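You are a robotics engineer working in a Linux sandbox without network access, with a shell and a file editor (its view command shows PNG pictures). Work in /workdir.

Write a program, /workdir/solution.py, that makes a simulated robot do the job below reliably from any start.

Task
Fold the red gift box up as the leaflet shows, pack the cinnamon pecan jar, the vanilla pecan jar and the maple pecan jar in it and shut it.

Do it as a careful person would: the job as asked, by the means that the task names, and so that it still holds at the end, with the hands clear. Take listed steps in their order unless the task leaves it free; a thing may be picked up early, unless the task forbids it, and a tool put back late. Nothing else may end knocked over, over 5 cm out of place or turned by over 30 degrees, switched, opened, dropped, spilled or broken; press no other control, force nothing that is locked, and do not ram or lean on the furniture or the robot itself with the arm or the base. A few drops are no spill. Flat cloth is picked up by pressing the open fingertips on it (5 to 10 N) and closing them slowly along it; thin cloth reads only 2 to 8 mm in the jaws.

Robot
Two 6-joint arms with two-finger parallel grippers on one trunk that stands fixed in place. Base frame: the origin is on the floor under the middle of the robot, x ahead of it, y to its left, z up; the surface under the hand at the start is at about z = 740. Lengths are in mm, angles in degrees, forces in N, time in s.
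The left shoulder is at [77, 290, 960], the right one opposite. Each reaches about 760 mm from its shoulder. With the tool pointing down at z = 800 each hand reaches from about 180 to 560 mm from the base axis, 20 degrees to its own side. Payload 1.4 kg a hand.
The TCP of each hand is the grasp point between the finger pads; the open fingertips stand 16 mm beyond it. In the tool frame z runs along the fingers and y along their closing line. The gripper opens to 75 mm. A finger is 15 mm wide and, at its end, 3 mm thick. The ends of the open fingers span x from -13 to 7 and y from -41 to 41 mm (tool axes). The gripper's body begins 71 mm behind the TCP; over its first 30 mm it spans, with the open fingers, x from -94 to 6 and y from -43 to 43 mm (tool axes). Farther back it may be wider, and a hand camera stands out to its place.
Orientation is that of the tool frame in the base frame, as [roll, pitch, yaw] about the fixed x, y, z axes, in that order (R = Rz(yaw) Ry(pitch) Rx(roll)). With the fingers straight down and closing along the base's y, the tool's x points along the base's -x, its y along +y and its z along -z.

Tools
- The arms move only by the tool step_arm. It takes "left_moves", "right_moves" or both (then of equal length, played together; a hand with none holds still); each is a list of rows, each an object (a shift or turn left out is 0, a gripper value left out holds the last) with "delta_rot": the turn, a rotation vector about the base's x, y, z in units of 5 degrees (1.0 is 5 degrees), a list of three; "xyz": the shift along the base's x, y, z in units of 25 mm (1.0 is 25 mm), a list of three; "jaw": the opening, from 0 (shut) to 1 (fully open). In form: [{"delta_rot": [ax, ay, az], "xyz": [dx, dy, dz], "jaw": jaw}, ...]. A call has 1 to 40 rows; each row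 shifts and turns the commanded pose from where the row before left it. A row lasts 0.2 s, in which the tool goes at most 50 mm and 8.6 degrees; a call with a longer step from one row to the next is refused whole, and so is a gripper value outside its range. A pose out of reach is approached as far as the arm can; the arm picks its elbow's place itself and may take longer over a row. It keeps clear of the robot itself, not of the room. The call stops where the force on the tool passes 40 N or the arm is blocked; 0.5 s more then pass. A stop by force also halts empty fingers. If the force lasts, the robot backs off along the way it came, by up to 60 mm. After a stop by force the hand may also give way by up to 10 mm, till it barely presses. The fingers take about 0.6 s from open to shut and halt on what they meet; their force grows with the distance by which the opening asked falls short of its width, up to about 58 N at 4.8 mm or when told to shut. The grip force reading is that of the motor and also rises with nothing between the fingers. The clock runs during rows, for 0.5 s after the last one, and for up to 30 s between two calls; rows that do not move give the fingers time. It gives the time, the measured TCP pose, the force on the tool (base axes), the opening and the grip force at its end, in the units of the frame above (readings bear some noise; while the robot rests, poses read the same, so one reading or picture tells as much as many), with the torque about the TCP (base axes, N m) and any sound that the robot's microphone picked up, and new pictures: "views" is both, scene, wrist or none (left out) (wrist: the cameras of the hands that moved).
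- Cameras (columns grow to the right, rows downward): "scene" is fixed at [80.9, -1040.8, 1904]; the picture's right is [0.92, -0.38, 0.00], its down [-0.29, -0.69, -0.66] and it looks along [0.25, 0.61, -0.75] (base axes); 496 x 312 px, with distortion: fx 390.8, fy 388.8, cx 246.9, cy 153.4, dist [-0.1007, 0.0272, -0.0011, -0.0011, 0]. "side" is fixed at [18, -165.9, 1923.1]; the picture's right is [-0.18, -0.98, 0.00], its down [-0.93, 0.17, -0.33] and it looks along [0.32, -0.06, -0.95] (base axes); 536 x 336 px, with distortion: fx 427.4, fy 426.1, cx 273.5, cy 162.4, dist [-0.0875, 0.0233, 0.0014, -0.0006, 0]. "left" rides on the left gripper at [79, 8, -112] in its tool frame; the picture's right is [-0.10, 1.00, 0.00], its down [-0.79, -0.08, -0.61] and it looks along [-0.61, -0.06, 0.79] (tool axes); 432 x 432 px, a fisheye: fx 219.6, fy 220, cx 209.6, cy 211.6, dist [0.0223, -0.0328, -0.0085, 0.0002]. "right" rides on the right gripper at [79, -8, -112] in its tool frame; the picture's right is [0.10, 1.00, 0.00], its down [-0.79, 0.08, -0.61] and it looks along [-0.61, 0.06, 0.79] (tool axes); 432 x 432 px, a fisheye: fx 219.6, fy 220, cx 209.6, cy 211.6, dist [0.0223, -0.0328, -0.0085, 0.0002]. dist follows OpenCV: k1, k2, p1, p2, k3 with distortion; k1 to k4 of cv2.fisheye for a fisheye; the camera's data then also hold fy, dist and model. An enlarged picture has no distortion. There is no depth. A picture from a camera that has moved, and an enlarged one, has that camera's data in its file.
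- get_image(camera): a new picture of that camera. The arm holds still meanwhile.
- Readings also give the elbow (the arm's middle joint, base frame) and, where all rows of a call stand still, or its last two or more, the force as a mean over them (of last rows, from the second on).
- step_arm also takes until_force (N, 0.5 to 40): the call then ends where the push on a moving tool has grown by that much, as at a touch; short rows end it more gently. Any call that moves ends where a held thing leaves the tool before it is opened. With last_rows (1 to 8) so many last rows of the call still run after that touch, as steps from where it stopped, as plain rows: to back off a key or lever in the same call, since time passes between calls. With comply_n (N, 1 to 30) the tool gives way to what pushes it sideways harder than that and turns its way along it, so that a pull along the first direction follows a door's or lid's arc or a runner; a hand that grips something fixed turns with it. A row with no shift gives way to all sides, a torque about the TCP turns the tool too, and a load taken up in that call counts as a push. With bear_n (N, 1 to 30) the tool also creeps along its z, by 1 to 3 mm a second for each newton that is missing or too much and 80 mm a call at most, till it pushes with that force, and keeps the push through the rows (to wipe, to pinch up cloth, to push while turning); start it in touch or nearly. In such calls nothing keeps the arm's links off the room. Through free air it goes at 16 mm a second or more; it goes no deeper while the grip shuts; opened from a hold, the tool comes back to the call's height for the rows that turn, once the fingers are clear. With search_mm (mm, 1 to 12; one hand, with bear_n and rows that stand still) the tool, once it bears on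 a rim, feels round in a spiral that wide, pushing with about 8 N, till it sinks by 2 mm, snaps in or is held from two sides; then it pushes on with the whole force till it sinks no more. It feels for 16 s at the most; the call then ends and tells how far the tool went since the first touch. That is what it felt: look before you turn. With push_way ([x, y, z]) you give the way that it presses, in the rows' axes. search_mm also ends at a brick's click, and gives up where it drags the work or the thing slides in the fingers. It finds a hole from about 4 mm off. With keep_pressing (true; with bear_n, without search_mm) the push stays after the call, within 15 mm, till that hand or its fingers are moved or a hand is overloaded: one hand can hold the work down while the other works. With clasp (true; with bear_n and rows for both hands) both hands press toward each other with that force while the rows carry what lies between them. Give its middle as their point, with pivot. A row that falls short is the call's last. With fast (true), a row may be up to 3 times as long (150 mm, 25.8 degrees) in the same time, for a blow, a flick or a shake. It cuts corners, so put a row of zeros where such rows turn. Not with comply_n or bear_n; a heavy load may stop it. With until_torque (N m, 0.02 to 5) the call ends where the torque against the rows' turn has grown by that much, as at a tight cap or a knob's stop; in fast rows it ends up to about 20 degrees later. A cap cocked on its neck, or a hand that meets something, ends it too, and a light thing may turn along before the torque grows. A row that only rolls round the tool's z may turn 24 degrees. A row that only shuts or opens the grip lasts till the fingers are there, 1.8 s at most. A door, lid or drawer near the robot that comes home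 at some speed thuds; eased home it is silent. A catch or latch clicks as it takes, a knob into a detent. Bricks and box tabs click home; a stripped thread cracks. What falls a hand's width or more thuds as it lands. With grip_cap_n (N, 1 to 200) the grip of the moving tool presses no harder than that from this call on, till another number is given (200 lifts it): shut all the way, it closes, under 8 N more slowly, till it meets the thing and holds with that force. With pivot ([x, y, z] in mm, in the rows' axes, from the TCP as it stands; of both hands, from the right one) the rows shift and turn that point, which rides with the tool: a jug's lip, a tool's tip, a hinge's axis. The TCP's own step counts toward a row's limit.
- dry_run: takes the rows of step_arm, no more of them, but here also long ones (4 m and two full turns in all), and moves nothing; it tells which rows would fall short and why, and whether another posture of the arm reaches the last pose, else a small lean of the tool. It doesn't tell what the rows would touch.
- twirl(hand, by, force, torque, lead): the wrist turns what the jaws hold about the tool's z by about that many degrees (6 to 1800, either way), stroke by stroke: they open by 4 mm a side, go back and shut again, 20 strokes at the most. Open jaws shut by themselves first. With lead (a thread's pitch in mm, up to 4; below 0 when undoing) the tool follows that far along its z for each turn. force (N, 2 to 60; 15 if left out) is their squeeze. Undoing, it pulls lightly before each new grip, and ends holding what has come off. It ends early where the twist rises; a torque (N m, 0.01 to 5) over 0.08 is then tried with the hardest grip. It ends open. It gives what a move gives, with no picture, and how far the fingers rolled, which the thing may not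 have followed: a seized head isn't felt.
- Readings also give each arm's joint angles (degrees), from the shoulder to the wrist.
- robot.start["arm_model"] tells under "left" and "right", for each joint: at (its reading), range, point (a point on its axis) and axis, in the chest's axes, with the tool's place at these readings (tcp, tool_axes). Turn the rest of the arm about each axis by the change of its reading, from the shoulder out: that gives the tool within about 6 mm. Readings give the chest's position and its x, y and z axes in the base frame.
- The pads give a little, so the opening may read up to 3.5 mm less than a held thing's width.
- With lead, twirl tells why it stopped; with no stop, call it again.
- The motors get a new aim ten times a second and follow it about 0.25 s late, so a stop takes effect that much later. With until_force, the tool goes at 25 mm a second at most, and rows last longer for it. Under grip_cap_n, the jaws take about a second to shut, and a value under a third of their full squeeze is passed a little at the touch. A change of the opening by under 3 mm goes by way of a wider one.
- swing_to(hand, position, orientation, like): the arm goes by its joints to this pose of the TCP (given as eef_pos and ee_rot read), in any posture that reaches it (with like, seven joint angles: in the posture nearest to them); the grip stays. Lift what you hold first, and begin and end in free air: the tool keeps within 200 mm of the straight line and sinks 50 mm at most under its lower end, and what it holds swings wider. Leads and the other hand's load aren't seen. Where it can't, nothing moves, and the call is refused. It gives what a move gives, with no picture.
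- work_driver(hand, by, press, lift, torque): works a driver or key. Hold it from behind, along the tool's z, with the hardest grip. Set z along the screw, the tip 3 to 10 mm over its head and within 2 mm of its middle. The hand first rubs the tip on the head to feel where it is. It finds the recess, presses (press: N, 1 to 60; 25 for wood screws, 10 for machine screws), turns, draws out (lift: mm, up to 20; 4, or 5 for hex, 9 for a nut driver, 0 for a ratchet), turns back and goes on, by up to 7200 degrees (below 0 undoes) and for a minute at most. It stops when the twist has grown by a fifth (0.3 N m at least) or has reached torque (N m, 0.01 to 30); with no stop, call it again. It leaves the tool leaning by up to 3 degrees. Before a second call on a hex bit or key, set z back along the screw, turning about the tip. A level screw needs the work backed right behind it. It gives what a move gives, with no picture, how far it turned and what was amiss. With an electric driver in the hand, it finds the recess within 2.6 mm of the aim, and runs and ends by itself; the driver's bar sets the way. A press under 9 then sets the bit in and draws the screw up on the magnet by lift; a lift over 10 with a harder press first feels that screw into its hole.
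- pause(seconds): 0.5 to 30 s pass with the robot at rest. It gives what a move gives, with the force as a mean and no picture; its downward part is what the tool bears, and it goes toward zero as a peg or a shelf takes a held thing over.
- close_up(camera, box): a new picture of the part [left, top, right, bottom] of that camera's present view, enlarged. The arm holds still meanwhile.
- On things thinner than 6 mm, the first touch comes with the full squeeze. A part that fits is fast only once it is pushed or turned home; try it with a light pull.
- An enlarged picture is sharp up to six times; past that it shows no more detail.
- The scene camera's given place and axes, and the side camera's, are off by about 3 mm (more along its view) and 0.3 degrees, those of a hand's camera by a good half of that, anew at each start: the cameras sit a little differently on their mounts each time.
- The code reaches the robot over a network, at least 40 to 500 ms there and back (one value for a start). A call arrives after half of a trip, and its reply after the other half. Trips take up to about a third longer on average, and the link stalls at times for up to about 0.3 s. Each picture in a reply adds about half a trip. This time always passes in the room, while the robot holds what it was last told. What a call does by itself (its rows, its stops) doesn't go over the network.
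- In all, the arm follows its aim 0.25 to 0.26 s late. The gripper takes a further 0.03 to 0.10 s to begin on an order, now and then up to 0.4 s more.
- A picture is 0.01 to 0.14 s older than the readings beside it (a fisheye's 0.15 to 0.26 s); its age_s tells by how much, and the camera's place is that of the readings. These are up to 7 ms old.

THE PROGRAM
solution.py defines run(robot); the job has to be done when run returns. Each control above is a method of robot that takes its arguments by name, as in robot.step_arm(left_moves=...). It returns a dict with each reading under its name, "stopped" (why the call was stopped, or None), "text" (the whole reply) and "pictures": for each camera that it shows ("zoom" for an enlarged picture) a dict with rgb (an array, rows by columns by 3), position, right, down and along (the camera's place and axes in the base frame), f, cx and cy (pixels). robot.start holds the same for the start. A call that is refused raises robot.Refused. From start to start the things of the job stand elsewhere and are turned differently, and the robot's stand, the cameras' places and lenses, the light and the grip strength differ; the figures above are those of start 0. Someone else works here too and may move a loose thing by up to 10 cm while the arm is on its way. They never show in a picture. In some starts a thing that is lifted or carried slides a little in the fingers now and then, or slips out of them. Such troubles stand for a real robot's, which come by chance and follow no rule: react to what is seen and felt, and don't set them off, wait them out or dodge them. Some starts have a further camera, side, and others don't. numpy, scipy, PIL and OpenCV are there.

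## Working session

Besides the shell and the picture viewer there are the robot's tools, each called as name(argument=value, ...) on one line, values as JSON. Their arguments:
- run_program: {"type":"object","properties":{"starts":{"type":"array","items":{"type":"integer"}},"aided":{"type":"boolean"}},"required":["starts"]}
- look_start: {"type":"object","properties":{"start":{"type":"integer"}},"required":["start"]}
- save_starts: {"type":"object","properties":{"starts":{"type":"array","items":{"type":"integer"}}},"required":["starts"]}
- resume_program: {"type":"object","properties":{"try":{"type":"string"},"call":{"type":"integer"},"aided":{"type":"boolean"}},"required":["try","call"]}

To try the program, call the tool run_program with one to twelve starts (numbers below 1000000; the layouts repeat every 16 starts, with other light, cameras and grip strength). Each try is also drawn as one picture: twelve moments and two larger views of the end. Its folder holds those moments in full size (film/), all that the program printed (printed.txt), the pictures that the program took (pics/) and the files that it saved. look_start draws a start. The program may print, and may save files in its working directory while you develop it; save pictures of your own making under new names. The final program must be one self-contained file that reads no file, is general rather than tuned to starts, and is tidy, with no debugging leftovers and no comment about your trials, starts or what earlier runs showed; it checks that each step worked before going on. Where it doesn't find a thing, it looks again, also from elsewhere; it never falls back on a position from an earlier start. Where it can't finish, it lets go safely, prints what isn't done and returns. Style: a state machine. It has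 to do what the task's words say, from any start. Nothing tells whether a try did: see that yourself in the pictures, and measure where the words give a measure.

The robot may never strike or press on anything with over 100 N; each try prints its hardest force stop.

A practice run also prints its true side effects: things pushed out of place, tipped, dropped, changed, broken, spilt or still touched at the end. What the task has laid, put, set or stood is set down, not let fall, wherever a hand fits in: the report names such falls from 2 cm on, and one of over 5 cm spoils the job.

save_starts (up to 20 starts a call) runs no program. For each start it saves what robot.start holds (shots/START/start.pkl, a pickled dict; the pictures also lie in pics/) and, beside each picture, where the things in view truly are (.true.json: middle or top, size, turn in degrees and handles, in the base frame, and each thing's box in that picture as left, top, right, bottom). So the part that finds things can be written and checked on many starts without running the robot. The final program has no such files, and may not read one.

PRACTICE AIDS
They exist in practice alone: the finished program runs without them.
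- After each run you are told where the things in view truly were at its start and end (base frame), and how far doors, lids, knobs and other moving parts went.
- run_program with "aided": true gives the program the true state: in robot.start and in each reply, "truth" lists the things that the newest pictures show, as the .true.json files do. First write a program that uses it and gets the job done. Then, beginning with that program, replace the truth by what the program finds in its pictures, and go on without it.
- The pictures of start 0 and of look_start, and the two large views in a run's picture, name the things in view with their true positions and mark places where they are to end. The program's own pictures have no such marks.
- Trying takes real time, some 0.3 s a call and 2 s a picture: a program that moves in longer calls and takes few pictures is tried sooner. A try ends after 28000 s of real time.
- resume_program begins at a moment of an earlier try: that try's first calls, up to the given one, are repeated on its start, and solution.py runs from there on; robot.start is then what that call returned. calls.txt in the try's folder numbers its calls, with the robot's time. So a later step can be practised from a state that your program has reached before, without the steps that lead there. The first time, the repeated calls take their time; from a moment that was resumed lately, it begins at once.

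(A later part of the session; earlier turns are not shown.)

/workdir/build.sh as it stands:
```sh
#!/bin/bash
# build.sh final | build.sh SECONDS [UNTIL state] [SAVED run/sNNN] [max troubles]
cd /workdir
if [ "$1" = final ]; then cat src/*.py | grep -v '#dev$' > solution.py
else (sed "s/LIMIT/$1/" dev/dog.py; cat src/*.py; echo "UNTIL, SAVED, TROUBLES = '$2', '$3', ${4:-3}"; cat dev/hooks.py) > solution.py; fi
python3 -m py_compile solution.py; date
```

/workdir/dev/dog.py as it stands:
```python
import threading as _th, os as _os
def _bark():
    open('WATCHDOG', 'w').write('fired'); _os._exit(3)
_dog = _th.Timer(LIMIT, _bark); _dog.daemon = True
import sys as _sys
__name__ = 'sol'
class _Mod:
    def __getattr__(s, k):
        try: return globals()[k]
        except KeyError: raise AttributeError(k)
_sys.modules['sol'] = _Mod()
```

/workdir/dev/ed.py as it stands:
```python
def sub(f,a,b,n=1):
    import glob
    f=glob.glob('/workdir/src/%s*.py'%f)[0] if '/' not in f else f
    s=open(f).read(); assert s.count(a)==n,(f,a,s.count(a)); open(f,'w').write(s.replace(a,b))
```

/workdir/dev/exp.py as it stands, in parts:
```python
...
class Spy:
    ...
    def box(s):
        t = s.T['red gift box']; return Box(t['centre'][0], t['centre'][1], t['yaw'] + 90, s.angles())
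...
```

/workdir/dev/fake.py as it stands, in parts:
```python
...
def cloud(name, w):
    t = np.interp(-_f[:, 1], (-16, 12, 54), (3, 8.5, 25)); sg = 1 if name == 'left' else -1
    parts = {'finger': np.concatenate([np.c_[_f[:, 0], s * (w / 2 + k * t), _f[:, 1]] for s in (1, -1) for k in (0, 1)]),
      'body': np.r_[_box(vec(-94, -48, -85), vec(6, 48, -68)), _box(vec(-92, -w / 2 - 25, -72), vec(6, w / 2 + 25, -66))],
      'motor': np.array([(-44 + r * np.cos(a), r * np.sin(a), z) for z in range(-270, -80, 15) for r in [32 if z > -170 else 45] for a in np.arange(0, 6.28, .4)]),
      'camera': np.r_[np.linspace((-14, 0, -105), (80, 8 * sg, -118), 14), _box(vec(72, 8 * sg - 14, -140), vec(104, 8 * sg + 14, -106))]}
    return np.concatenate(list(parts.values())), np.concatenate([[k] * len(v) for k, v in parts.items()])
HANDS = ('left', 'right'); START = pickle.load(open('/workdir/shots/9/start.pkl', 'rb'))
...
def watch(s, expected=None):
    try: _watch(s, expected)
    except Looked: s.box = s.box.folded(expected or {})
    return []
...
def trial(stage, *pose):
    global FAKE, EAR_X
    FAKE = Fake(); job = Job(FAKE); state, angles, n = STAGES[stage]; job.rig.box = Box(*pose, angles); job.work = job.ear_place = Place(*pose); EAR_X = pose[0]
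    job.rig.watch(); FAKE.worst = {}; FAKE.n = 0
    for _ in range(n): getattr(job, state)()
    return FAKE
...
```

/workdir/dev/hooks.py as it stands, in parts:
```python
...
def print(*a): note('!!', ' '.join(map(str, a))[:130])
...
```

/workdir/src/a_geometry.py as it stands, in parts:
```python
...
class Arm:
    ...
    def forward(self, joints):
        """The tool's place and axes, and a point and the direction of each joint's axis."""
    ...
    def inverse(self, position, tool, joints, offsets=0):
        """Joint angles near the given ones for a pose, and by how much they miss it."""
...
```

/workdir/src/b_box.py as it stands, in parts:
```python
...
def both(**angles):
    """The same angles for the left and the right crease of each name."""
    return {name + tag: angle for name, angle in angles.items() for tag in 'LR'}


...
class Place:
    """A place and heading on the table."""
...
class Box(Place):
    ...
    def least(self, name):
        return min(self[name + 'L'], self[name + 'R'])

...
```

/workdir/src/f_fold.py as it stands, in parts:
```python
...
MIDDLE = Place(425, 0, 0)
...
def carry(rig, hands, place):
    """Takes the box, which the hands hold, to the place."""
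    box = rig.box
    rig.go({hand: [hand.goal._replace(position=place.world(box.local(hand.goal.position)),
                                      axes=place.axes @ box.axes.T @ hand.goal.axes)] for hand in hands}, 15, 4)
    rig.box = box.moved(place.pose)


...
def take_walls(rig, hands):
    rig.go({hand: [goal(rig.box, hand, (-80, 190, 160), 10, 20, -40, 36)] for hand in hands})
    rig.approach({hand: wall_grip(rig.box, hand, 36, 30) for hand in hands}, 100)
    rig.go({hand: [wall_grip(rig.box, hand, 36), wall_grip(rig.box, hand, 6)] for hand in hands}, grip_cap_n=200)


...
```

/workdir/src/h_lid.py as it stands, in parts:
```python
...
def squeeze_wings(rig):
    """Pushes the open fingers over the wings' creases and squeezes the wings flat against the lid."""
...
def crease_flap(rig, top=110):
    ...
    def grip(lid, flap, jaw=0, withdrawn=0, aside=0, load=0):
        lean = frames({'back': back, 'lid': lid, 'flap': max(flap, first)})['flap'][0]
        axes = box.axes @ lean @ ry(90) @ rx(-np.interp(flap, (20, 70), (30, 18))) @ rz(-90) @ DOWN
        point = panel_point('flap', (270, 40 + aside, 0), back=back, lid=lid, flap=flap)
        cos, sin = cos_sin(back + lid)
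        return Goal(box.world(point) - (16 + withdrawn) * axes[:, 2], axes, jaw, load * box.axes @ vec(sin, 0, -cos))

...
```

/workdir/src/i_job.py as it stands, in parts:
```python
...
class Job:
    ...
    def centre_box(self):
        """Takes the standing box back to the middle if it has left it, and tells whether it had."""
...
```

```bash
cd /workdir; cat src/c_vision.py src/d_table.py; cat dev/hooks.py; cat dev/fake.py; cat sum.sh
```

```text
# ---------------------------------------------------------------- seeing the box

def sample(image, pixels):
    return cv2.remap(image, pixels[..., 0].astype('f4'), pixels[..., 1].astype('f4'), cv2.INTER_LINEAR)


class View:
    """A picture with its camera, and which of its pixels show red card or the bare table."""

    def __init__(self, picture):
        self.rgb = np.asarray(picture['rgb']).astype('f4')
        self.position = vec(*picture['position'])
        u, _, vt = np.linalg.svd(np.array([picture['right'], picture['down'], picture['along']], float).T)
        self.axes = u @ vt
        self.focal = vec(picture['f'], picture.get('fy', picture['f']))
        self.centre = vec(picture['cx'], picture['cy'])
        self.fisheye = picture.get('model') == 'fisheye'
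        self.distortion = vec(*picture.get('dist', np.zeros(5)))

        red, green, blue = cv2.split(self.rgb)
        light = red + green + blue + 30
        self.excess = red - 2 * green + blue
        self.redness = self.excess / light
        tint = cv2.blur(np.dstack([self.redness, (red - blue) / light]), (3, 3))
        greenish = (tint[..., 0] < -0.03) & (light > 270)
        table_tint = np.median(tint[greenish], 0) if greenish.any() else vec(-0.1, 0)
        self.card = (tint[..., 0] > 0.17) & (light > 70)
        self.lit = light > 230
        self.table = (np.abs(tint - table_tint + (0.015, 0)) < (0.045, 0.07)).all(-1) & self.lit
        self.table_pallor = np.median(self.rgb[self.table].min(1)) if self.table.any() else 120

    def to_pixels(self, rays):
        """Where rays, given in the camera's axes, fall in the picture."""
        k = self.distortion
        if self.fisheye:
            radius = np.hypot(rays[..., 0], rays[..., 1]) + 1e-9
            angle = np.minimum(np.arctan2(radius, rays[..., 2]), 1.35)
            bent = angle * np.polyval([*k[::-1], 1], angle ** 2)
            return rays[..., :2] * (bent / radius)[..., None] * self.focal + self.centre
        depth = np.maximum(rays[..., 2], 1e-3)
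        x, y = rays[..., 0] / depth, rays[..., 1] / depth
        square = np.minimum(x * x + y * y, 2.5)
        gain = np.polyval([k[4], k[1], k[0], 1], square)
        return np.stack([x * gain + 2 * k[2] * x * y + k[3] * (square + 2 * x * x),
                         y * gain + 2 * k[3] * x * y + k[2] * (square + 2 * y * y)], -1) * self.focal + self.centre

    def project(self, points):
        return self.to_pixels((np.asarray(points, float) - self.position) @ self.axes)

    def rays(self, pixels):
        """The pixels' lines of sight in the base frame."""
        def ray(plane):
            if not self.fisheye:
                return unit(np.c_[plane, np.ones(len(plane))])
            angle = np.linalg.norm(plane, axis=1, keepdims=True)
            return np.c_[unit(plane) * np.sin(angle), np.cos(angle)]

        plane = (pixels - self.centre) / self.focal
        for _ in range(8):
            plane = plane + (pixels - self.to_pixels(ray(plane))) / self.focal
        return ray(plane) @ self.axes.T

    def displaced(self, shift, turn):
        view = copy.copy(self)
        view.position, view.axes = self.position + shift, rotation(turn) @ self.axes
        return view

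    def silhouette(self, outline):
        """The half-size mask of the panels with these outline points."""
        mask = np.zeros(self.card[::2, ::2].shape, np.uint8)
        for polygon in np.split(np.round(self.project(outline) * 8).astype('i4'), EDGE_SPLITS):
            cv2.fillPoly(mask, [polygon], 1, shift=4)
        return mask.astype(bool)


def outline_of(box):
    return on_panels(box.panel_poses(), EDGE_PANEL, EDGE_POINT)


def overlap(views, box):
    """How well the box covers the red in the views and leaves the table bare: 1 at best."""
    outline, score = outline_of(box), 0.0
    for view in views:
        mask, card, table = view.silhouette(outline), view.card[::2, ::2], view.table[::2, ::2]
        score += (np.count_nonzero(mask & card) - np.count_nonzero(mask & table)) / (np.count_nonzero(card) + 50)
    return score / len(views)


def rough_place(views, box, reach, tries=60):
    """Shifts and turns the box to where it best covers the red; reach is the first step's size."""
    simplex = box.pose + np.vstack([ZERO, np.diag([reach, reach, reach / 3])])
    best = minimize(lambda pose: -overlap(views, box.moved(pose)), box.pose, method='Nelder-Mead',
                    options={'initial_simplex': simplex, 'maxfev': tries, 'xatol': 0.7, 'fatol': 1})
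    return box.moved((best.x[0], best.x[1], wrap(best.x[2])))


def rough_angles(views, box, creases):
    """Tries each of these creases over its whole range, with a slight preference for where it is."""
    expected = box
    for name in list(creases) * 2:
        trials = [box.folded({name: angle}) for angle in expected[name] + np.arange(-132, 133, 6) if -45 < angle < 125]
        box = max(trials, key=lambda trial: overlap(views, trial) - 2e-4 * min(abs(trial[name] - expected[name]), 30))
    return box


def search_box(views, box):
    """Looks for the box all over the middle of the table, at any heading."""
    middle = box.local(outline_of(box)).mean(0)
    starts = [box.moved((*(vec(x, y, 0) - rz(yaw) @ middle)[:2], yaw))
              for x in (340, 420, 500) for y in range(-240, 241, 80) for yaw in range(-180, 180, 30)]
    starts.sort(key=lambda start: -overlap(views, start))
    by_heading = {start.yaw: start for start in starts[::-1]}
    best = max((rough_place(views, start, 35, 45) for start in by_heading.values()), key=lambda b: overlap(views, b))
    return rough_place(views, best, 12)


def align_view(view, box):
    """The view moved so that the box it shows lies roughly where the box is."""
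    seen = rough_place([view], box, 20)
    return view.displaced(box.world(seen.local(view.position)) - view.position, wrap(box.yaw - seen.yaw) * UP)


def match_outline(view, box, radius):
    """Points of the box's outline, each with the edge of the red that lies within radius pixels of it."""
    poses = box.panel_poses()
    facing = np.sign(((view.position - poses[1]) * poses[0][:, :, 2]).sum(1))
    points = EDGE_POINT + np.outer(facing[EDGE_PANEL], HALF_CARD * UP)
    places = on_panels(poses, EDGE_PANEL, points)
    pixels = view.project(places)
    along = view.project(on_panels(poses, EDGE_PANEL, points + np.cross(EDGE_NORMAL, UP))) - pixels
    outward = view.project(on_panels(poses, EDGE_PANEL, points + EDGE_NORMAL)) - pixels
    normals = unit(along[:, ::-1] * (1, -1))
    normals *= np.sign((outward * normals).sum(1))[:, None]

    shown = (pixels > 4).all(1) & (pixels < np.array(view.card.shape[::-1]) - 5).all(1)
    shown &= (places - view.position) @ view.axes[:, 2] > 20
    if view.fisheye:
        shown &= np.linalg.norm(pixels - view.centre, axis=1) < 0.98 * view.focal[0]
    kept = np.flatnonzero(shown)
    for beyond in (1.5, 4):
        kept = kept[~meets_card(box, view.position, view.rays(pixels[kept] + beyond * normals[kept]))]
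    pixels, normals = pixels[kept], normals[kept]
    if not len(kept):
        return kept, points[kept], pixels, normals

    steps = np.arange(-radius - 2.5, radius + 2.51, 0.5)
    lines = pixels[:, None] + steps[None, :, None] * normals[:, None]
    excess, redness, green = (sample(image, lines) for image in (view.excess, view.redness, view.rgb[..., 1]))
    is_edge = (redness[:, :-10] > 0.17) & (redness[:, 10:] < 0.08)
    is_edge &= green[:, 10:] > np.maximum(1.2 * green[:, :-10], 70)
    strength = redness[:, 3:-7] - redness[:, 7:-3] - 0.002 * np.abs(steps[5:-5])
    rows, first = np.arange(len(kept)), np.argmax(np.where(is_edge, strength, -9), 1)
    drops = np.maximum(-np.diff(excess[rows[:, None], first[:, None] + np.arange(11)]), 0) ** 2 + 1e-6
    offsets = steps[first] + drops @ (np.arange(10) * 0.5 + 0.25) / drops.sum(1)
    found = is_edge[rows, first]
    return EDGE_PANEL[kept[found]], points[kept[found]], (pixels + normals * offsets[:, None])[found], normals[found]


Fit = namedtuple('Fit', 'box views covariances hits')


def fit_outline(views, box, box_spread, view_spreads, radii=(12, 8, 5, 3, 3)):
    """Refines the box and the cameras' places from the outline.

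    box_spread is how far x, y, yaw and each crease may be off, view_spreads the same as
    (mm, degrees) for each camera. hits counts the outline points that agree in each view.
    """
    size = 3 + len(CREASES)
    prior = np.r_[box.pose, [box[name] for name in CREASES], np.zeros(6 * len(views))]
    spread = np.r_[box_spread, np.repeat(np.ravel(view_spreads), 3)]
    free = np.flatnonzero(spread)

    def unpack(state):
        return (Box(*state[:3], dict(zip(CREASES, state[3:size]))),
                [view.displaced(*change) for view, change in zip(views, state[size:].reshape(-1, 2, 3))])

    def misses(state, matches):
        trial, cameras = unpack(state)
        poses = trial.panel_poses()
        return [((camera.project(on_panels(poses, panels, points)) - edges) * normals).sum(1)
                for camera, (panels, points, edges, normals) in zip(cameras, matches)]

    state = prior.copy()
    for radius in radii:
        trial, cameras = unpack(state)
        matches = [match_outline(camera, trial, radius) for camera in cameras]
        miss = np.concatenate(misses(state, matches))
        jacobian = np.stack([(np.concatenate(misses(state + 0.01 * change, matches)) - miss) / 0.01
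                             for change in np.eye(len(state))[free]], 1)
        step = np.zeros(len(free))
        for scale in radius / (1 + 0.7 * np.arange(8)):
            weights = (3 / radius) ** 2 / (1 + ((miss + jacobian @ step) / scale) ** 2)
            normal = jacobian.T @ (jacobian * weights[:, None]) + np.diag(spread[free] ** -2.0)
            step = np.linalg.solve(normal, -jacobian.T @ (weights * miss) - (state - prior)[free] / spread[free] ** 2)
        state[free] += step
    covariance = np.zeros((len(state), len(state)))
    covariance[np.ix_(free, free)] = np.linalg.inv(normal)
    return Fit(*unpack(state), [covariance[k:k + 6, k:k + 6] for k in range(size, len(state), 6)],
               [int((np.abs(miss) < 1.5).sum()) for miss in misses(state, matches)])


def spreads(box, slide, loose=()):
    """How far the box's place and each crease may be off what is believed of them."""
    return np.r_[slide, slide, slide / 3, [12 if name in loose else 1.5 if box[name] else 0 for name in CREASES]]


# ---------------------------------------------------------------- seeing the jars and the table

JARS = ('cinnamon', 'vanilla', 'maple')
JAR_RADIUS, JAR_HEIGHT, LID_HEIGHT, LABEL_RADIUS = 24, 43, 11, 18
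WAYS = np.array([cos_sin(angle) for angle in range(0, 360, 24)])
Lid = namedtuple('Lid', 'jar spot score')


def grid(low, high, cell, height):
    """Points that cover a rectangle at a height over the table."""
    x, y = np.meshgrid(np.arange(low[0], high[0], cell), np.arange(low[1], high[1], cell), indexing='ij')
    return np.stack([x, y, np.full(x.shape, TABLE + height)], -1).astype(float)


def name_lid(view, middle):
    """The jar whose lid the view shows at that point, by the colour round its pale label, or None."""
    def ring(image, radius):
        return sample(image, view.project(middle + radius * np.c_[WAYS, np.zeros(len(WAYS))])[None])[0]

    label, rim = ring(view.rgb, LABEL_RADIUS - 3.5), ring(view.rgb, JAR_RADIUS - 3)
    paper = np.median(label, 0)
    even = np.sort(label.min(1))[3] > 0.78 * paper.min() and np.sort(ring(view.rgb, 8)[:, 1])[9] > 0.8 * paper[1]
    standing = ring((view.table | view.card).astype('f4'), JAR_RADIUS + 9).mean() > 0.25
    if not (even and standing and paper.min() > max(0.62 * paper.max(), 0.8 * view.table_pallor)):
        return None
    red, green, blue = np.median(rim, 0) / paper
    if red < 0.85 * green:
        return 'maple'
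    if blue < 0.82 * green:
        return 'cinnamon' if green > 0.5 else None
    return 'vanilla' if green > 0.75 and ring(view.table.astype('f4'), 12).mean() < 0.5 else None


def shows_nuts(view, middle):
    """Whether there is brown under the lid at that point."""
    flank = middle + 16 * unit((view.position - middle) * (1, 1, 0))
    red, green, blue = sample(view.rgb, view.project([flank - np.outer((22, 27, 32), UP)]))[0].T
    return bool(((green < 125) & (red > 1.1 * green) & (red < 1.9 * green)).any())


def find_lids(view, low=(130, -640), high=(800, 640), height=JAR_HEIGHT, cell=2.0):
    """The jar lids within a rectangle: pale discs in a yellow, white or green rim."""
    points = grid(low, high, cell, height)
    top, skirt = (cv2.blur(sample(view.rgb, view.project(points - drop * UP)).min(-1), (2, 2))
                  for drop in (0, LID_HEIGHT))

    def ring(pale, radius):
        return np.array([np.roll(pale, tuple(np.round(-way * radius / cell).astype(int)), (0, 1)) for way in WAYS])

    lids, to_camera = [], unit(view.position - points)
    near_side = np.einsum('wk,xyk->wxy', WAYS, to_camera[..., :2]) > 0
    for radius, near in ((LABEL_RADIUS, top), (JAR_RADIUS, skirt)):
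        inner = np.maximum(ring(top, radius - 3.5), ring(top, radius - 2))
        outer = np.where(near_side, ring(near, radius + 3), ring(top, radius + 3))
        contrast = np.sort((inner - outer) / (inner + 40), 0)[2] * (to_camera[..., 2] > 0.45)
        count, labels = cv2.connectedComponents((contrast > 0.06).astype(np.uint8))
        for label in range(1, count):
            weights = contrast[labels == label]
            middle = np.average(points[labels == label], 0, weights ** 2) - vec(cell, cell, 0) / 2
            jar = name_lid(view, middle)
            if jar and len(weights) > 2 and (jar == 'vanilla') == (radius == JAR_RADIUS):
                lids.append(Lid(jar, middle[:2], weights.max() * (1 if shows_nuts(view, middle) else 0.3)))
    return lids


def find_jars(views):
    """For each jar that the views show, the spot on which they agree best."""
    lids = [lid for view in views for lid in find_lids(view) if lid.score > 0.06]
    spots = {}
    for jar in ('maple', 'cinnamon', 'vanilla'):
        own = [lid for lid in lids
               if lid.jar == jar and all(np.linalg.norm(lid.spot - spot) > 35 for spot in spots.values())]
        groups = [[other for other in own if np.linalg.norm(other.spot - lid.spot) < 25] for lid in own]
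        if groups:
            best = max(groups, key=lambda group: sum(lid.score ** 2 for lid in group))
            spots[jar] = np.average([lid.spot for lid in best], 0, [lid.score ** 2 for lid in best])
    return spots


class TableMap:
    """The table top and the things on it, other than the blank and the jars."""
    LOW, HIGH, CELL = vec(100, -700), vec(860, 700), 4

    def __init__(self, views, box, jars):
        points = grid(self.LOW, self.HIGH, self.CELL, 0)
        self.spots = points[..., :2]
        votes = sum(sample((view.table - 0.3 * view.lit).astype('f4'), view.project(points))
                    * unit(points - view.position)[..., 2] ** 2 for view in views)
< truncated lines 295-312 >
...* self.CELL

    def cells(self, spots):
        return np.clip(np.round((spots - self.LOW) / self.CELL), 0, np.array(self.spots.shape[:2]) - 1).astype(int)

    def clearance(self, spots, jars=()):
        """How far each spot is from the nearest thing, counting jars at the given spots."""
        cells = self.cells(spots)
        return np.min([self.free[cells[..., 0], cells[..., 1]]]
                      + [np.linalg.norm(spots - jar, axis=-1) - JAR_RADIUS for jar in jars], 0)



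# ---- dev hooks
import pickle, time, os, traceback, builtins
np.set_printoptions(precision=1, suppress=True, linewidth=200)
LOG = open('log.txt', 'w'); G = type('G', (), {})
def note(*a): LOG.write('  ' + ' '.join(str(np.round(x, 1)) if isinstance(x, (list, np.ndarray)) else str(x) for x in a) + '\n'); LOG.flush()
def print(*a): note('!!', ' '.join(map(str, a))[:130])
NAMES = {'front wall': 'front', 'back wall': 'back', 'lid': 'lid', 'tuck flap': 'flap'}
for _a, _b in (('left', 'L'), ('right', 'R')):
    NAMES.update({_a + ' ' + k: v + _b for k, v in {'outer wall': 'outer', 'wall top': 'top', 'inner wall': 'inner', 'front ear': 'front_ear', 'back ear': 'back_ear', 'lid wing': 'wing'}.items()})
def ints(v): return ','.join('%d' % round(x) for x in v)
def short(k): return k.replace('front_ear', 'fe').replace('back_ear', 'be')
class Spy:
    def __init__(s, robot): s._r = robot; s.start = robot.start; s.Refused = robot.Refused; s.n = 0; s.T = {}; s.t = 0; s.note(robot.start)
    def note(s, r):
        s.t = r.get('time') or s.t
        for t in r.get('truth') or []: s.T[t['name']] = t
        for line in (r.get('text') or '').split('\n'):
            if 'heard' in line or line and not line.startswith(('taken', 'time', 'left_', 'right_', 'chest', 'left joints', 'right joints', 'truth', 'stops so far')) and 'picture' not in line[:40] and 'times; it has' not in line: note(' >', s.n, line.replace('out of reach, approached as far as the arm can', 'OOR').split(' (the readings')[0][:150])
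    def __getattr__(s, k):
        def f(**kw):
            if k == 'step_arm': s.T = {}
            r = getattr(s._r, k)(**kw); s.n += 1; s.note(r); return r
        return f
    def angles(s): return {NAMES[k[13:]]: t['now'] for k, t in s.T.items() if k[13:] in NAMES}
    def pose(s):
        t = s.T.get('red gift box'); return t and vec(t['centre'][0], t['centre'][1], wrap(t['yaw'] + 90), t['tilt'])
def slim(v): return dict(rgb=cv2.imencode('.png', v.rgb.astype('u1'))[1], position=v.position, right=v.axes[:, 0], down=v.axes[:, 1], along=v.axes[:, 2], f=v.focal[0], fy=v.focal[1], cx=v.centre[0], cy=v.centre[1], model='fisheye' if v.fisheye else 'x', dist=v.distortion)
def shot(tag, v, box=None):
    im = v.rgb.astype('u1')[..., ::-1].copy()
    if box is not None:
        for u in v.project(outline_of(box)): cv2.circle(im, (int(round(u[0])), int(round(u[1]))), 0, (255, 255, 0))
    cv2.imwrite('%04d_%s.jpg' % (G.spy.n, tag.replace(' ', '-')), im)
def seen(rig, hands, views, prior, fit, good, slide, loose):
    sp = G.spy; A = sp.angles(); p = sp.pose(); b = fit.box
    for t in 'LR':
        if 'inner' + t in A: A['inner' + t] += A.pop('top' + t, b['top' + t]) - b['top' + t]
    an = ' '.join('%s=%d%s' % (short(k), round(b[k]), '/%d' % round(A[k]) if k in A else '') for k in CREASES if k in loose or k in A and abs(A[k] - b[k]) > 5)
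    hs = ' '.join('%s%d/%.2f%s' % (h.tag, n, overlap([v], b), '(%s)' % ints(h.learnt[:3]) if g else 'BAD') for h, n, v, g in zip(hands, fit.hits, fit.views, good))
    note(sp.n, 'look' if slide else 'aim', ints(b.pose) if slide else '', '' if p is None else 'err %s%s' % (ints(wrap(b.pose - p[:3])), ' tilt %d' % p[3] if p[3] > 1.5 else ''), hs, an)
    pickle.dump(([slim(v) for v in views], prior.pose, prior.angles, slide, list(loose), p, A), open('%04d_fit.pkl' % sp.n, 'wb'))
    for h, v in zip(hands, fit.views): shot(('look' if slide else 'aim') + h.tag, v, b)
def tell(hands, tag, camera=None):
    rig = G.job.rig; box = rig.box; o = ''
    for h in rig.hands if hands is rig else hands:
        p, R = h.pose(); p = p + R @ TIP
        o += ' | %s %s e %s F %s o%.1f' % (h.tag, ints(box.local(p)), ints((p - h.goal.position - h.goal.axes @ TIP) @ box.axes), ints(h.force @ box.axes), h.opening)
    if camera: shot(tag, rig.view(camera)); o += ' ' + ' '.join('%s=%d' % (k, v) for k, v in G.spy.angles().items() if k in ('lid', 'flap', 'back', 'front', 'top' + camera.tag))
    note(G.spy.n, tag + o)
def snap(tag, at=(0, 0, 40), size=110):
    sp = G.spy; rig = G.job.rig
    if not SAVED: return
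    for c in ('scene', 'side'):
        try:
            v = View(sp.get_image(camera=c)['pictures'][c]) if c not in G.cams else G.cams[c]; G.cams[c] = v
            p = rig.box.world(at); u = v.project(p); r = size * v.focal[0] / np.linalg.norm(p - v.position)
            shot(tag + '_' + c, View(sp.close_up(camera=c, box=[int(x) for x in (*(u - r), *(u + r))])['pictures']['zoom']))
        except Exception as e: pass
    for h in rig.hands: shot(tag + '_' + h.tag, rig.view(h))
    tell(rig, tag); p = sp.pose(); note('   true', '' if p is None else ints(p), ' '.join('%s=%d' % (short(k), round(v)) for k, v in sorted(sp.angles().items())))
G.cams = {}; Hand.mount = ZERO
def true_jar(jar):
    t = G.spy.T.get(jar + ' pecan jar'); return ints(t['centre']) if t else '?'
def seen_jar(rig, jar, view, spot, lids):
    note(G.spy.n, jar, 'at', ints(spot), 'true', true_jar(jar), 'seen', ' '.join('%s %s %.2f' % (l.jar, ints(l.spot), l.score) for l in lids)); shot('jar', view); pickle.dump((slim(view), spot), open('%04d_jar.pkl' % G.spy.n, 'wb'))
def surveyed(job, views):
    note(G.spy.n, 'jars', ' '.join('%s %s (%s)' % (j, ints(s), true_jar(j)) for j, s in job.jars.items())); pickle.dump([slim(v) for v in views], open('%04d_survey.pkl' % G.spy.n, 'wb'))
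def mapped(job, views):
    pickle.dump(([slim(v) for v in views], job.rig.box.pose, job.jars), open('map.pkl', 'wb'))
    t = job.table; im = np.dstack([t.inland > 0, (t.inland > 0) & (t.free > 0), (t.inland > 0) & (t.free > 0)]).astype('u1') * 200
    for b, c in ((job.rig.box, (0, 0, 255)), (Box(*job.work.pose), (0, 128, 0))): im[tuple(t.cells(outline_of(b)[:, :2]).T)] = c
    for s in job.jars.values(): cv2.circle(im, tuple(int(v) for v in t.cells(s)[::-1]), 6, (0, 128, 255))
    cv2.imwrite('map.png', im[::-1, ::-1]); note('work', job.work.pose, 'front', t.front)
class Stop(BaseException): pass
def enter(job, state, troubled):
    LOG.write('# %d %s t=%d real=%d\n' % (G.spy.n, state, G.spy.t, time.time() - G.t0)); LOG.flush()
    job.rig.robot = None; pickle.dump((job, state, troubled, G.spy.n), open('s%d.pkl' % G.spy.n, 'wb')); job.rig.robot = G.spy
    if troubled:
        G.troubles += 1
        for h in job.rig.hands: shot('trouble' + h.tag, job.rig.view(h))
        shot('trouble', View(G.spy.get_image(camera='scene')['pictures']['scene'])); tell(job.rig, 'trouble')
    if state == UNTIL or G.troubles > TROUBLES: raise Stop
def run(robot):
    _dog.start(); import sys, types; _m = types.ModuleType('x'); _m.__dict__.update(globals()); sys.modules['<run_path>'] = sys.modules['sol'] = _m
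    sp = G.spy = Spy(robot); G.t0 = time.time(); G.troubles = 0; state = 'find_blank'; troubled = False
    if SAVED:
        job, state, troubled, sp.n = pickle.load(open('/workdir/runs/%s.pkl' % SAVED, 'rb')); job.rig.robot = sp; job.rig.take(sp.pause(seconds=.5)); job.visits.clear()
    else: job = Job(sp); job.rig.fixed_cameras = ['scene']
    G.job = job
    try:
        if troubled: job.recover(state)
        state = job.run(state)
    except Stop: state = 'stopped'
    except Exception: note(traceback.format_exc()); state = 'crashed'
    LOG.write('# END %s t=%d real=%d cpu=%d\n' % (state, sp.t, time.time() - G.t0, time.process_time())); LOG.flush()
# offline kinematic check of the stages: from fake import *; trial(stage, x, y, yaw)
import sys, pickle, os, glob
exec(''.join(l for f in sorted(glob.glob('/workdir/src/*.py')) for l in open(f) if not l.rstrip().endswith('#dev')))
from scipy.spatial import cKDTree
from scipy.spatial.transform import Rotation as Rot
np.set_printoptions(precision=0, suppress=True, linewidth=200)
def _box(lo, hi, g=12):
    ax = [np.linspace(a, b, max(2, int((b - a) / g) + 1)) for a, b in zip(lo, hi)]; P = np.stack(np.meshgrid(*ax), -1).reshape(-1, 3)
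    return P[((P == lo) | (P == hi)).any(1)]
OUT = np.array([(6.5,16),(-7,16),(-38.5,-21),(-54.5,-37),(-70.5,-46),(-91.5,-52),(-91.5,-62),(6.5,-62)], float)
_f = np.concatenate([np.linspace(a, b, int(np.linalg.norm(b - a) / 5) + 2) for a, b in zip(OUT, np.roll(OUT, -1, 0))])
import functools
@functools.lru_cache(None)
def cloud(name, w):
    t = np.interp(-_f[:, 1], (-16, 12, 54), (3, 8.5, 25)); sg = 1 if name == 'left' else -1
    parts = {'finger': np.concatenate([np.c_[_f[:, 0], s * (w / 2 + k * t), _f[:, 1]] for s in (1, -1) for k in (0, 1)]),
      'body': np.r_[_box(vec(-94, -48, -85), vec(6, 48, -68)), _box(vec(-92, -w / 2 - 25, -72), vec(6, w / 2 + 25, -66))],
      'motor': np.array([(-44 + r * np.cos(a), r * np.sin(a), z) for z in range(-270, -80, 15) for r in [32 if z > -170 else 45] for a in np.arange(0, 6.28, .4)]),
      'camera': np.r_[np.linspace((-14, 0, -105), (80, 8 * sg, -118), 14), _box(vec(72, 8 * sg - 14, -140), vec(104, 8 * sg + 14, -106))]}
    return np.concatenate(list(parts.values())), np.concatenate([[k] * len(v) for k, v in parts.items()])
HANDS = ('left', 'right'); START = pickle.load(open('/workdir/shots/9/start.pkl', 'rb'))
class Fake:
    Refused = RuntimeError
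    def __init__(s):
        s.start = START; s.r = {k: v for k, v in s.start.items() if k not in ('pictures', 'truth')}; s.r['text'] = 'heard click click'; s.r['stopped'] = None
        s.arm = {h: Arm(s.start['arm_model'][h], s.start['chest position']) for h in HANDS}; s.p = {h: Hand(h, START).reading for h in HANDS}
        s.q = {h: s.arm[h].home.copy() for h in HANDS}; s.w = dict.fromkeys(HANDS, 75.); s.t = 0; s.worst = {}; s.path = []; s.n = 0
    def note(s, k, d, what):
        if d < s.worst.get(k, (1e9,))[0]: s.worst[k] = (float(d), '%s@%d' % (what, s.n))
    def clouds(s):
        C = {}
        for h in HANDS:
            P, lab = cloud(h, round(s.w[h] / 5) * 5); C[h] = (P @ s.p[h][1].T + s.p[h][0], lab, P)
        return C
    def check(s):
        C = s.clouds(); L = {}
        for h in HANDS:
            P, lab, T = C[h]; m = T[:, 2] < -5; k = np.argmin(P[m, 2]); s.note('table', P[m, 2][k] - TABLE, h[0] + lab[m][k])
            d = np.hypot(np.maximum(P[:, 0] - 155, 0), np.maximum(np.abs(P[:, 2] - 812) - 23, 0)); s.note('beam', d.min(), h[0] + lab[d.argmin()])
            J = s.arm[h].forward(s.q[h])[2]; L[h] = np.r_[np.linspace(J[2], J[3], 12), np.linspace(J[3], J[4], 4)]
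            m = np.minimum(s.q[h] - s.arm[h].range[:, 0], s.arm[h].range[:, 1] - s.q[h]); s.note('joint', m.min(), h[0] + str(m.argmin()))
        d, i = cKDTree(C['left'][0][::2]).query(C['right'][0][::2], distance_upper_bound=60); k = d.argmin()
        if d[k] < 60: s.note('hands', d[k], C['left'][1][2 * i[k]][:3] + '/' + C['right'][1][2 * k][:3])
        s.note('hands', cKDTree(L['left']).query(L['right'])[0].min() - 90, 'arms')
        for a, b in (HANDS, HANDS[::-1]): s.note('hands', np.linalg.norm(C[a][0][::2, None] - L[b], axis=-1).min() - 45, a[0] + 'hand/arm')
    def dry_run(s, **kw): return {'text': ''}
    def step_arm(s, left_moves=None, right_moves=None, **kw):
        M = {h: m for h, m in zip(HANDS, (left_moves, right_moves)) if m}; s.n += 1; n = len(left_moves or right_moves)
        for k in range(n):
            for h, m in M.items():
                r = m[k]; s.p[h] = s.p[h][0] + 25 * np.array(r['xyz']), rotation(5 * np.array(r['delta_rot'])) @ s.p[h][1]; s.w[h] = max(75 * r['jaw'], 2)
                s.q[h], miss = s.arm[h].inverse(*s.p[h], s.q[h])
            s.path.append(dict(s.p))
            if (n - 1 - k) % 2 == 0: s.check()
            s.t += .2
        for h in HANDS:
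            s.r[h + '_eef_pos'] = s.p[h][0]; s.r[h + '_ee_rot'] = Rot.from_matrix(s.p[h][1]).as_euler('xyz', degrees=True); s.r[h + '_opening'] = s.w[h]
            s.r[h + '_joint angles'] = np.insert(s.q[h], 2, 0); s.r[h + '_force'] = [0, 0, 0]
        s.t += .8; s.r['time'] = s.t; return dict(s.r)
    def report(s, lim={'table': 3, 'beam': 15, 'joint': 6, 'hands': 30, 'miss': -1}):
        return ' '.join('%s=%d(%s)' % (k, *v) for k, v in s.worst.items() if v[0] < lim[k]) or 'ok'
Hand.JOINT_STIFFNESS = Hand.JOINT_STIFFNESS * 1.0
_adv = Hand.advance
def _advance(h, code, joints):
    r = _adv(h, code, joints); FAKE.note('miss', -r[3], h.tag); return (*r[:3], 0)
Hand.advance = _advance
Rig.land = lambda s, hands, drop, force: s.shift(hands, -drop * UP)
Rig.aim = Rig.settle = lambda s, hands: None
def _glance(s, hands, expected): s.box = s.box.folded(expected)
Rig.glance = _glance
class Looked(Exception): pass
def _view(s, hand): raise Looked
Rig.view = _view; _watch = Rig.watch
def watch(s, expected=None):
    try: _watch(s, expected)
    except Looked: s.box = s.box.folded(expected or {})
    return []
Rig.watch = watch
S1 = {'front': 86, **both(front_ear=-34)}; S2 = {**S1, **both(front_ear=85)}; S3 = {**S2, **both(back_ear=92)}; S4 = {**S3, **both(outer=37, inner=17)}
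STAGES = {'fpry': ('front_wall', {}, 2), 'fpush': ('front_wall', {'front': 52}, 1), 'twist': ('front_ears', S1, 1), 'epry': ('back_ears', S2, 4), 'epush': ('back_ears', {**S2, **both(back_ear=60)}, 1), 'sides': ('side_walls', S3, 2), 'lock': ('lock_left', S4, 1), 'lockr': ('lock_right', {**S4, 'back': 83}, 1)}
Job.slide_to = lambda *a: False
S5 = {**S4, 'back': 83, 'front': 86, **both(outer=90, top=80, inner=99)}; S6 = {**S5, **both(wing=93)}
STAGES.update(wings=('fold_wings', S5, 2), flap=('shut_lid', S6, 1), tuck=('shut_lid', {**S6, 'flap': 55}, 1), press=('shut_lid', {**S6, 'flap': 80, 'lid': 85}, 1))
def trial(stage, *pose):
    global FAKE, EAR_X
    FAKE = Fake(); job = Job(FAKE); state, angles, n = STAGES[stage]; job.rig.box = Box(*pose, angles); job.work = job.ear_place = Place(*pose); EAR_X = pose[0]
    job.rig.watch(); FAKE.worst = {}; FAKE.n = 0
    for _ in range(n): getattr(job, state)()
    return FAKE
if __name__ == '__main__':
    xs, ys, yaws = (eval('[%s]' % a) for a in sys.argv[2:5])
    for st in sys.argv[1].split(','):
        for yaw in yaws:
            for x in xs:
                print(st, 'yaw', yaw, 'x', x, ' | '.join('%d: %s' % (y, trial(st, x, y, yaw).report()) for y in ys), flush=True)
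#!/bin/bash
cd /workdir; date; n=${1:-$(ls runs | tail -1 | cut -c1-3)}
for d in $(ls -d runs/${n}_start* | sort -V); do echo "== $d: $(grep '^# [0-9]' $d/log.txt | awk '{print $3}' | uniq -c | awk '{printf "%s*%s ", $2, $1}' | sed 's/\*1 / /g; s/find_blank map_table //') $(grep '^# END' $d/log.txt)"; grep -A1 -E '!!|Error' $d/log.txt | grep -v '^--' | cut -c1-130 | sed 's/ (the readings.*//' | paste - - | sed 's/ t=.*//'; done
```

```bash
cd /workdir; sed -n 276,295p src/e_rig.py; sed -n 1,26p src/f_fold.py; cd dev; time python3 fake.py wings,flap,tuck,press 400,410,420 -10,5,20,35 0
```

```text
        """Raises both hands beside the box and measures where it lies and the named creases."""
        expected = expected or {}
        stand = Place(np.clip(self.box.x, 340, 440), np.clip(self.box.y, -110, 110), 0)
        self.travel({hand: goal(stand, hand, (-10, 165, 225), 25, 12, -90, 75) for hand in self.hands}, 130)
        views = [self.view(hand) for hand in self.hands]
        box = self.box.folded(expected)
        for search in (False, True):
            if search:
                box = search_box(views + self.fixed_views(), box)
            rough = rough_place(views, rough_angles(views, rough_place(views, box, 15), expected), 5)
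            found = self.measure(self.hands, views, rough, 10, expected)
            if found is not None:
                self.box = found
                return views
        raise Trouble('the box is not to be seen')


# ---------------------------------------------------------------- folding

MIDDLE = Place(425, 0, 0)
BLANK_EDGE = EDGE_POINT[::3]


def ear_place(work):
    """The place, nearer than the work place, at which the hands reach the back ears."""
    return Place(np.interp(abs(work.y), (20, 65), (360, 335)), work.y, 0)


def choose_work_place(table):
    """Where to lay the blank: near the middle, on the table, and with room for the hands at its sides."""
    def cost(place):
        stands = (place, ear_place(place))
        blank = min(table.clearance(stand.world(BLANK_EDGE)[:, :2]).min() for stand in stands)
        hands = table.clearance(stands[1].world([(x, y, 0) for x in (0, 50) for y in (238, -238)])[:, :2]).min()
        return place.y ** 2 + 20 * place.x + 100 * max(18 - blank, 0) ** 2 + 6 * max(70 - hands, 0) ** 2

    nearest = np.clip(table.front + 143, 400, 440)
    return min((Place(x, y, 0) for x in np.arange(nearest, 441, 10) for y in range(-130, 131, 5)), key=cost)


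def plan_slide(table, box, target):
    """Poses that take the flat blank to the target past the things on the table."""
    span = target.pose - box.pose
wings yaw 0 x 400 -10: hands=20(arms@11) | 5: hands=20(arms@11) | 20: hands=20(arms@11) | 35: hands=20(arms@11)
wings yaw 0 x 410 -10: hands=20(arms@3) | 5: hands=20(arms@3) | 20: hands=20(arms@3) | 35: hands=20(arms@11)
wings yaw 0 x 420 -10: hands=20(arms@3) | 5: hands=20(arms@3) | 20: hands=20(arms@3) | 35: hands=20(arms@11)
flap yaw 0 x 400 -10: ok | 5: ok | 20: ok | 35: ok
flap yaw 0 x 410 -10: hands=16(lhand/arm@7) | 5: hands=15(lhand/arm@7) | 20: hands=14(lhand/arm@7) | 35: ok
flap yaw 0 x 420 -10: hands=16(lhand/arm@7) | 5: hands=15(lhand/arm@7) | 20: hands=14(lhand/arm@7) | 35: ok
tuck yaw 0 x 400 -10: ok | 5: ok | 20: ok | 35: ok
tuck yaw 0 x 410 -10: ok | 5: ok | 20: ok | 35: ok
tuck yaw 0 x 420 -10: miss=-5(L@1) | 5: ok | 20: ok | 35: ok
press yaw 0 x 400 -10: ok | 5: ok | 20: ok | 35: ok
press yaw 0 x 410 -10: ok | 5: ok | 20: ok | 35: ok
press yaw 0 x 420 -10: ok | 5: ok | 20: ok | 35: ok
real	0m36.585s
user	0m36.288s
sys	0m0.087s
```

```bash
cd /workdir; cat > tmp/e.py <<'E'
import sys; sys.path.insert(0,'dev')
from ed import sub
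sub('h', '''def crease_wings(rig, place):''', '''LID_PLACE = Place(404, 18, 0)


def crease_wings(rig, place):''')
sub('i', '''    def centre_box(self):
        """Takes the standing box back to the middle if it has left it, and tells whether it had."""
        rig = self.rig
        if (np.abs(rig.box.pose - MIDDLE.pose) < (18, 30, 7)).all():
            return False
        take_walls(rig, rig.hands)
        carry(rig, rig.hands, MIDDLE)''', '''    def carry_to(self, place):
        """Takes the standing box to the place unless it stands there, and tells whether it did."""
        rig = self.rig
        if (np.abs(rig.box.pose - place.pose) < (17, 27, 7)).all():
            return False
        take_walls(rig, rig.hands)
        carry(rig, rig.hands, place)''')
sub('i', 'elif not self.centre_box():', 'elif not self.carry_to(MIDDLE):')
sub('i', '''        if self.centre_box():
            return 'fold_wings'
        if rig.box.least('wing') < 38:
            crease_wings(rig, MIDDLE)
            rig.watch({'lid': 2, **both(wing=47)})
        else:
            squeeze_wings(rig)
            rig.watch({'lid': 2, **both(wing=93)})
''', '''        creased = rig.box.least('wing') > 38
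        if self.carry_to(LID_PLACE if creased else MIDDLE):
            pass
        elif creased:
            squeeze_wings(rig)
            rig.watch({'lid': 2, **both(wing=93)})
        else:
            crease_wings(rig, LID_PLACE)
            rig.watch({'lid': 2, **both(wing=47)})
''')
sub('i', 'elif self.centre_box():', 'elif self.carry_to(LID_PLACE):')
E
python3 tmp/e.py; sed -i 's/^Job.slide_to = lambda \*a: False/Job.slide_to = Job.carry_to = lambda *a: False/' dev/fake.py; cd dev;  python3 fake.py wings,flap,tuck,press 388,421,440 -9,45 -7,7; cd ..; ./build.sh 3300 "" "" 5
```

```text
wings yaw -7 x 388 -9: hands=19(arms@3) | 45: hands=19(arms@3)
wings yaw -7 x 421 -9: hands=19(arms@3) | 45: hands=19(arms@3)
wings yaw -7 x 440 -9: hands=19(arms@3) | 45: hands=19(arms@3)
wings yaw 7 x 388 -9: hands=19(arms@3) | 45: hands=19(arms@3)
wings yaw 7 x 421 -9: hands=19(arms@3) | 45: hands=19(arms@3)
wings yaw 7 x 440 -9: hands=19(arms@3) | 45: hands=19(arms@3)
flap yaw -7 x 388 -9: beam=14(rcamera@3) hands=10(lhand/arm@7) | 45: beam=14(rcamera@3) hands=7(lhand/arm@7)
flap yaw -7 x 421 -9: hands=12(lhand/arm@7) | 45: hands=9(lhand/arm@7)
flap yaw -7 x 440 -9: hands=13(lhand/arm@7) | 45: hands=10(lhand/arm@7)
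flap yaw 7 x 388 -9: hands=20(lhand/arm@7) | 45: hands=16(lhand/arm@7)
flap yaw 7 x 421 -9: hands=22(lhand/arm@7) | 45: hands=18(lhand/arm@7)
flap yaw 7 x 440 -9: hands=23(lhand/arm@7) | 45: hands=19(lhand/arm@7)
tuck yaw -7 x 388 -9: ok | 45: ok
tuck yaw -7 x 421 -9: miss=-17(L@1) joint=4(l3@2) | 45: ok
tuck yaw -7 x 440 -9: miss=-39(L@1) joint=2(l3@3) | 45: miss=-28(L@1) joint=0(l3@2)
tuck yaw 7 x 388 -9: ok | 45: ok
tuck yaw 7 x 421 -9: ok | 45: ok
tuck yaw 7 x 440 -9: miss=-9(L@1) joint=4(l3@9) | 45: ok
press yaw -7 x 388 -9: ok | 45: ok
press yaw -7 x 421 -9: ok | 45: ok
press yaw -7 x 440 -9: ok | 45: ok
press yaw 7 x 388 -9: ok | 45: ok
press yaw 7 x 421 -9: ok | 45: ok
press yaw 7 x 440 -9: joint=4(l3@4) | 45: ok
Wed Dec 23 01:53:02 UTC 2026
```

```bash
cd /workdir/dev; cat > ../tmp/t.py <<'E'
import sys; sys.path.insert(0,'.')
import fake as F
from fake import *
f = trial('flap', 404, 18, 0)
print(f.worst)
q={h:f.arm[h].home.copy() for h in HANDS}
for i,p in enumerate(f.path):
    for h in HANDS: q[h]=f.arm[h].inverse(*p[h],q[h])[0]
    P,lab=cloud('left',5); P=P@p['left'][1].T+p['left'][0]
    J=f.arm['right'].forward(q['right'])[2]; L=np.r_[np.linspace(J[2], J[3], 12), np.linspace(J[3], J[4], 4)]
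    d=np.linalg.norm(P[:,None]-L,axis=-1); k=np.unravel_index(d.argmin(),d.shape)
    if d.min()-45<30: print(i,d.min()-45,lab[k[0]],P[k[0]],L[k[1]],k[1], p['left'][0])
E
python3 ../tmp/t.py
```

```text
{'miss': (-0.04418465077491064, 'L@6'), 'table': (68.49439938961416, 'rfinger@3'), 'beam': (34.62741918281787, 'rcamera@2'), 'joint': (18.96408479885372, 'l3@6'), 'hands': (14.180912547164603, 'lhand/arm@7')}
46 26.24997135652059 body [345.   4. 996.] [315. -59. 982.] 15 [448.  64. 956.]
47 21.29093299454712 body [341.   2. 986.] [315. -59. 982.] 15 [445.  64. 954.]
48 18.176647523519698 body [336.  -2. 966.] [315. -59. 982.] 15 [441.  64. 948.]
49 17.913848408268642 body [333.   0. 970.] [315. -59. 982.] 15 [446.  63. 943.]
50 21.586146806156236 body [342.   0. 967.] [315. -59. 982.] 15 [450.  64. 938.]
51 26.025482666865614 body [349.   0. 963.] [315. -59. 982.] 15 [455.  64. 931.]
56 29.00224274841773 body [359.  -0. 974.] [315. -59. 982.] 15 [459.  63. 922.]
57 21.754165650755738 body [344.  -0. 970.] [315. -59. 982.] 15 [447.  63. 931.]
58 16.18745596940385 body [331.  -0. 976.] [315. -59. 982.] 15 [435.  63. 938.]
59 15.592406046123521 body [328.  -0. 973.] [315. -59. 982.] 15 [424.  64. 944.]
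60 13.809348533509642 body [318.  -0. 976.] [315. -59. 982.] 15 [406.  64. 937.]
61 14.930130113676327 body [323.   0. 976.] [315. -59. 982.] 15 [414.  64. 941.]
62 16.111372919908206 body [327.   1. 977.] [315. -59. 982.] 15 [422.  64. 945.]
63 16.111372919908206 body [327.   1. 977.] [315. -59. 982.] 15 [422.  64. 945.]
64 16.111372919908206 body [327.   1. 977.] [315. -59. 982.] 15 [422.  64. 945.]
65 24.13936313711598 finger [311.  10. 984.] [315. -59. 982.] 15 [394.  77. 963.]
```

```bash
cd /workdir; sed -i 's/(270, 40 + aside, 0)/(270, 47 + aside, 0)/' src/h_lid.py; ./build.sh 3300 "" "" 5
```

```text
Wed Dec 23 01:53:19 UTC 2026
```

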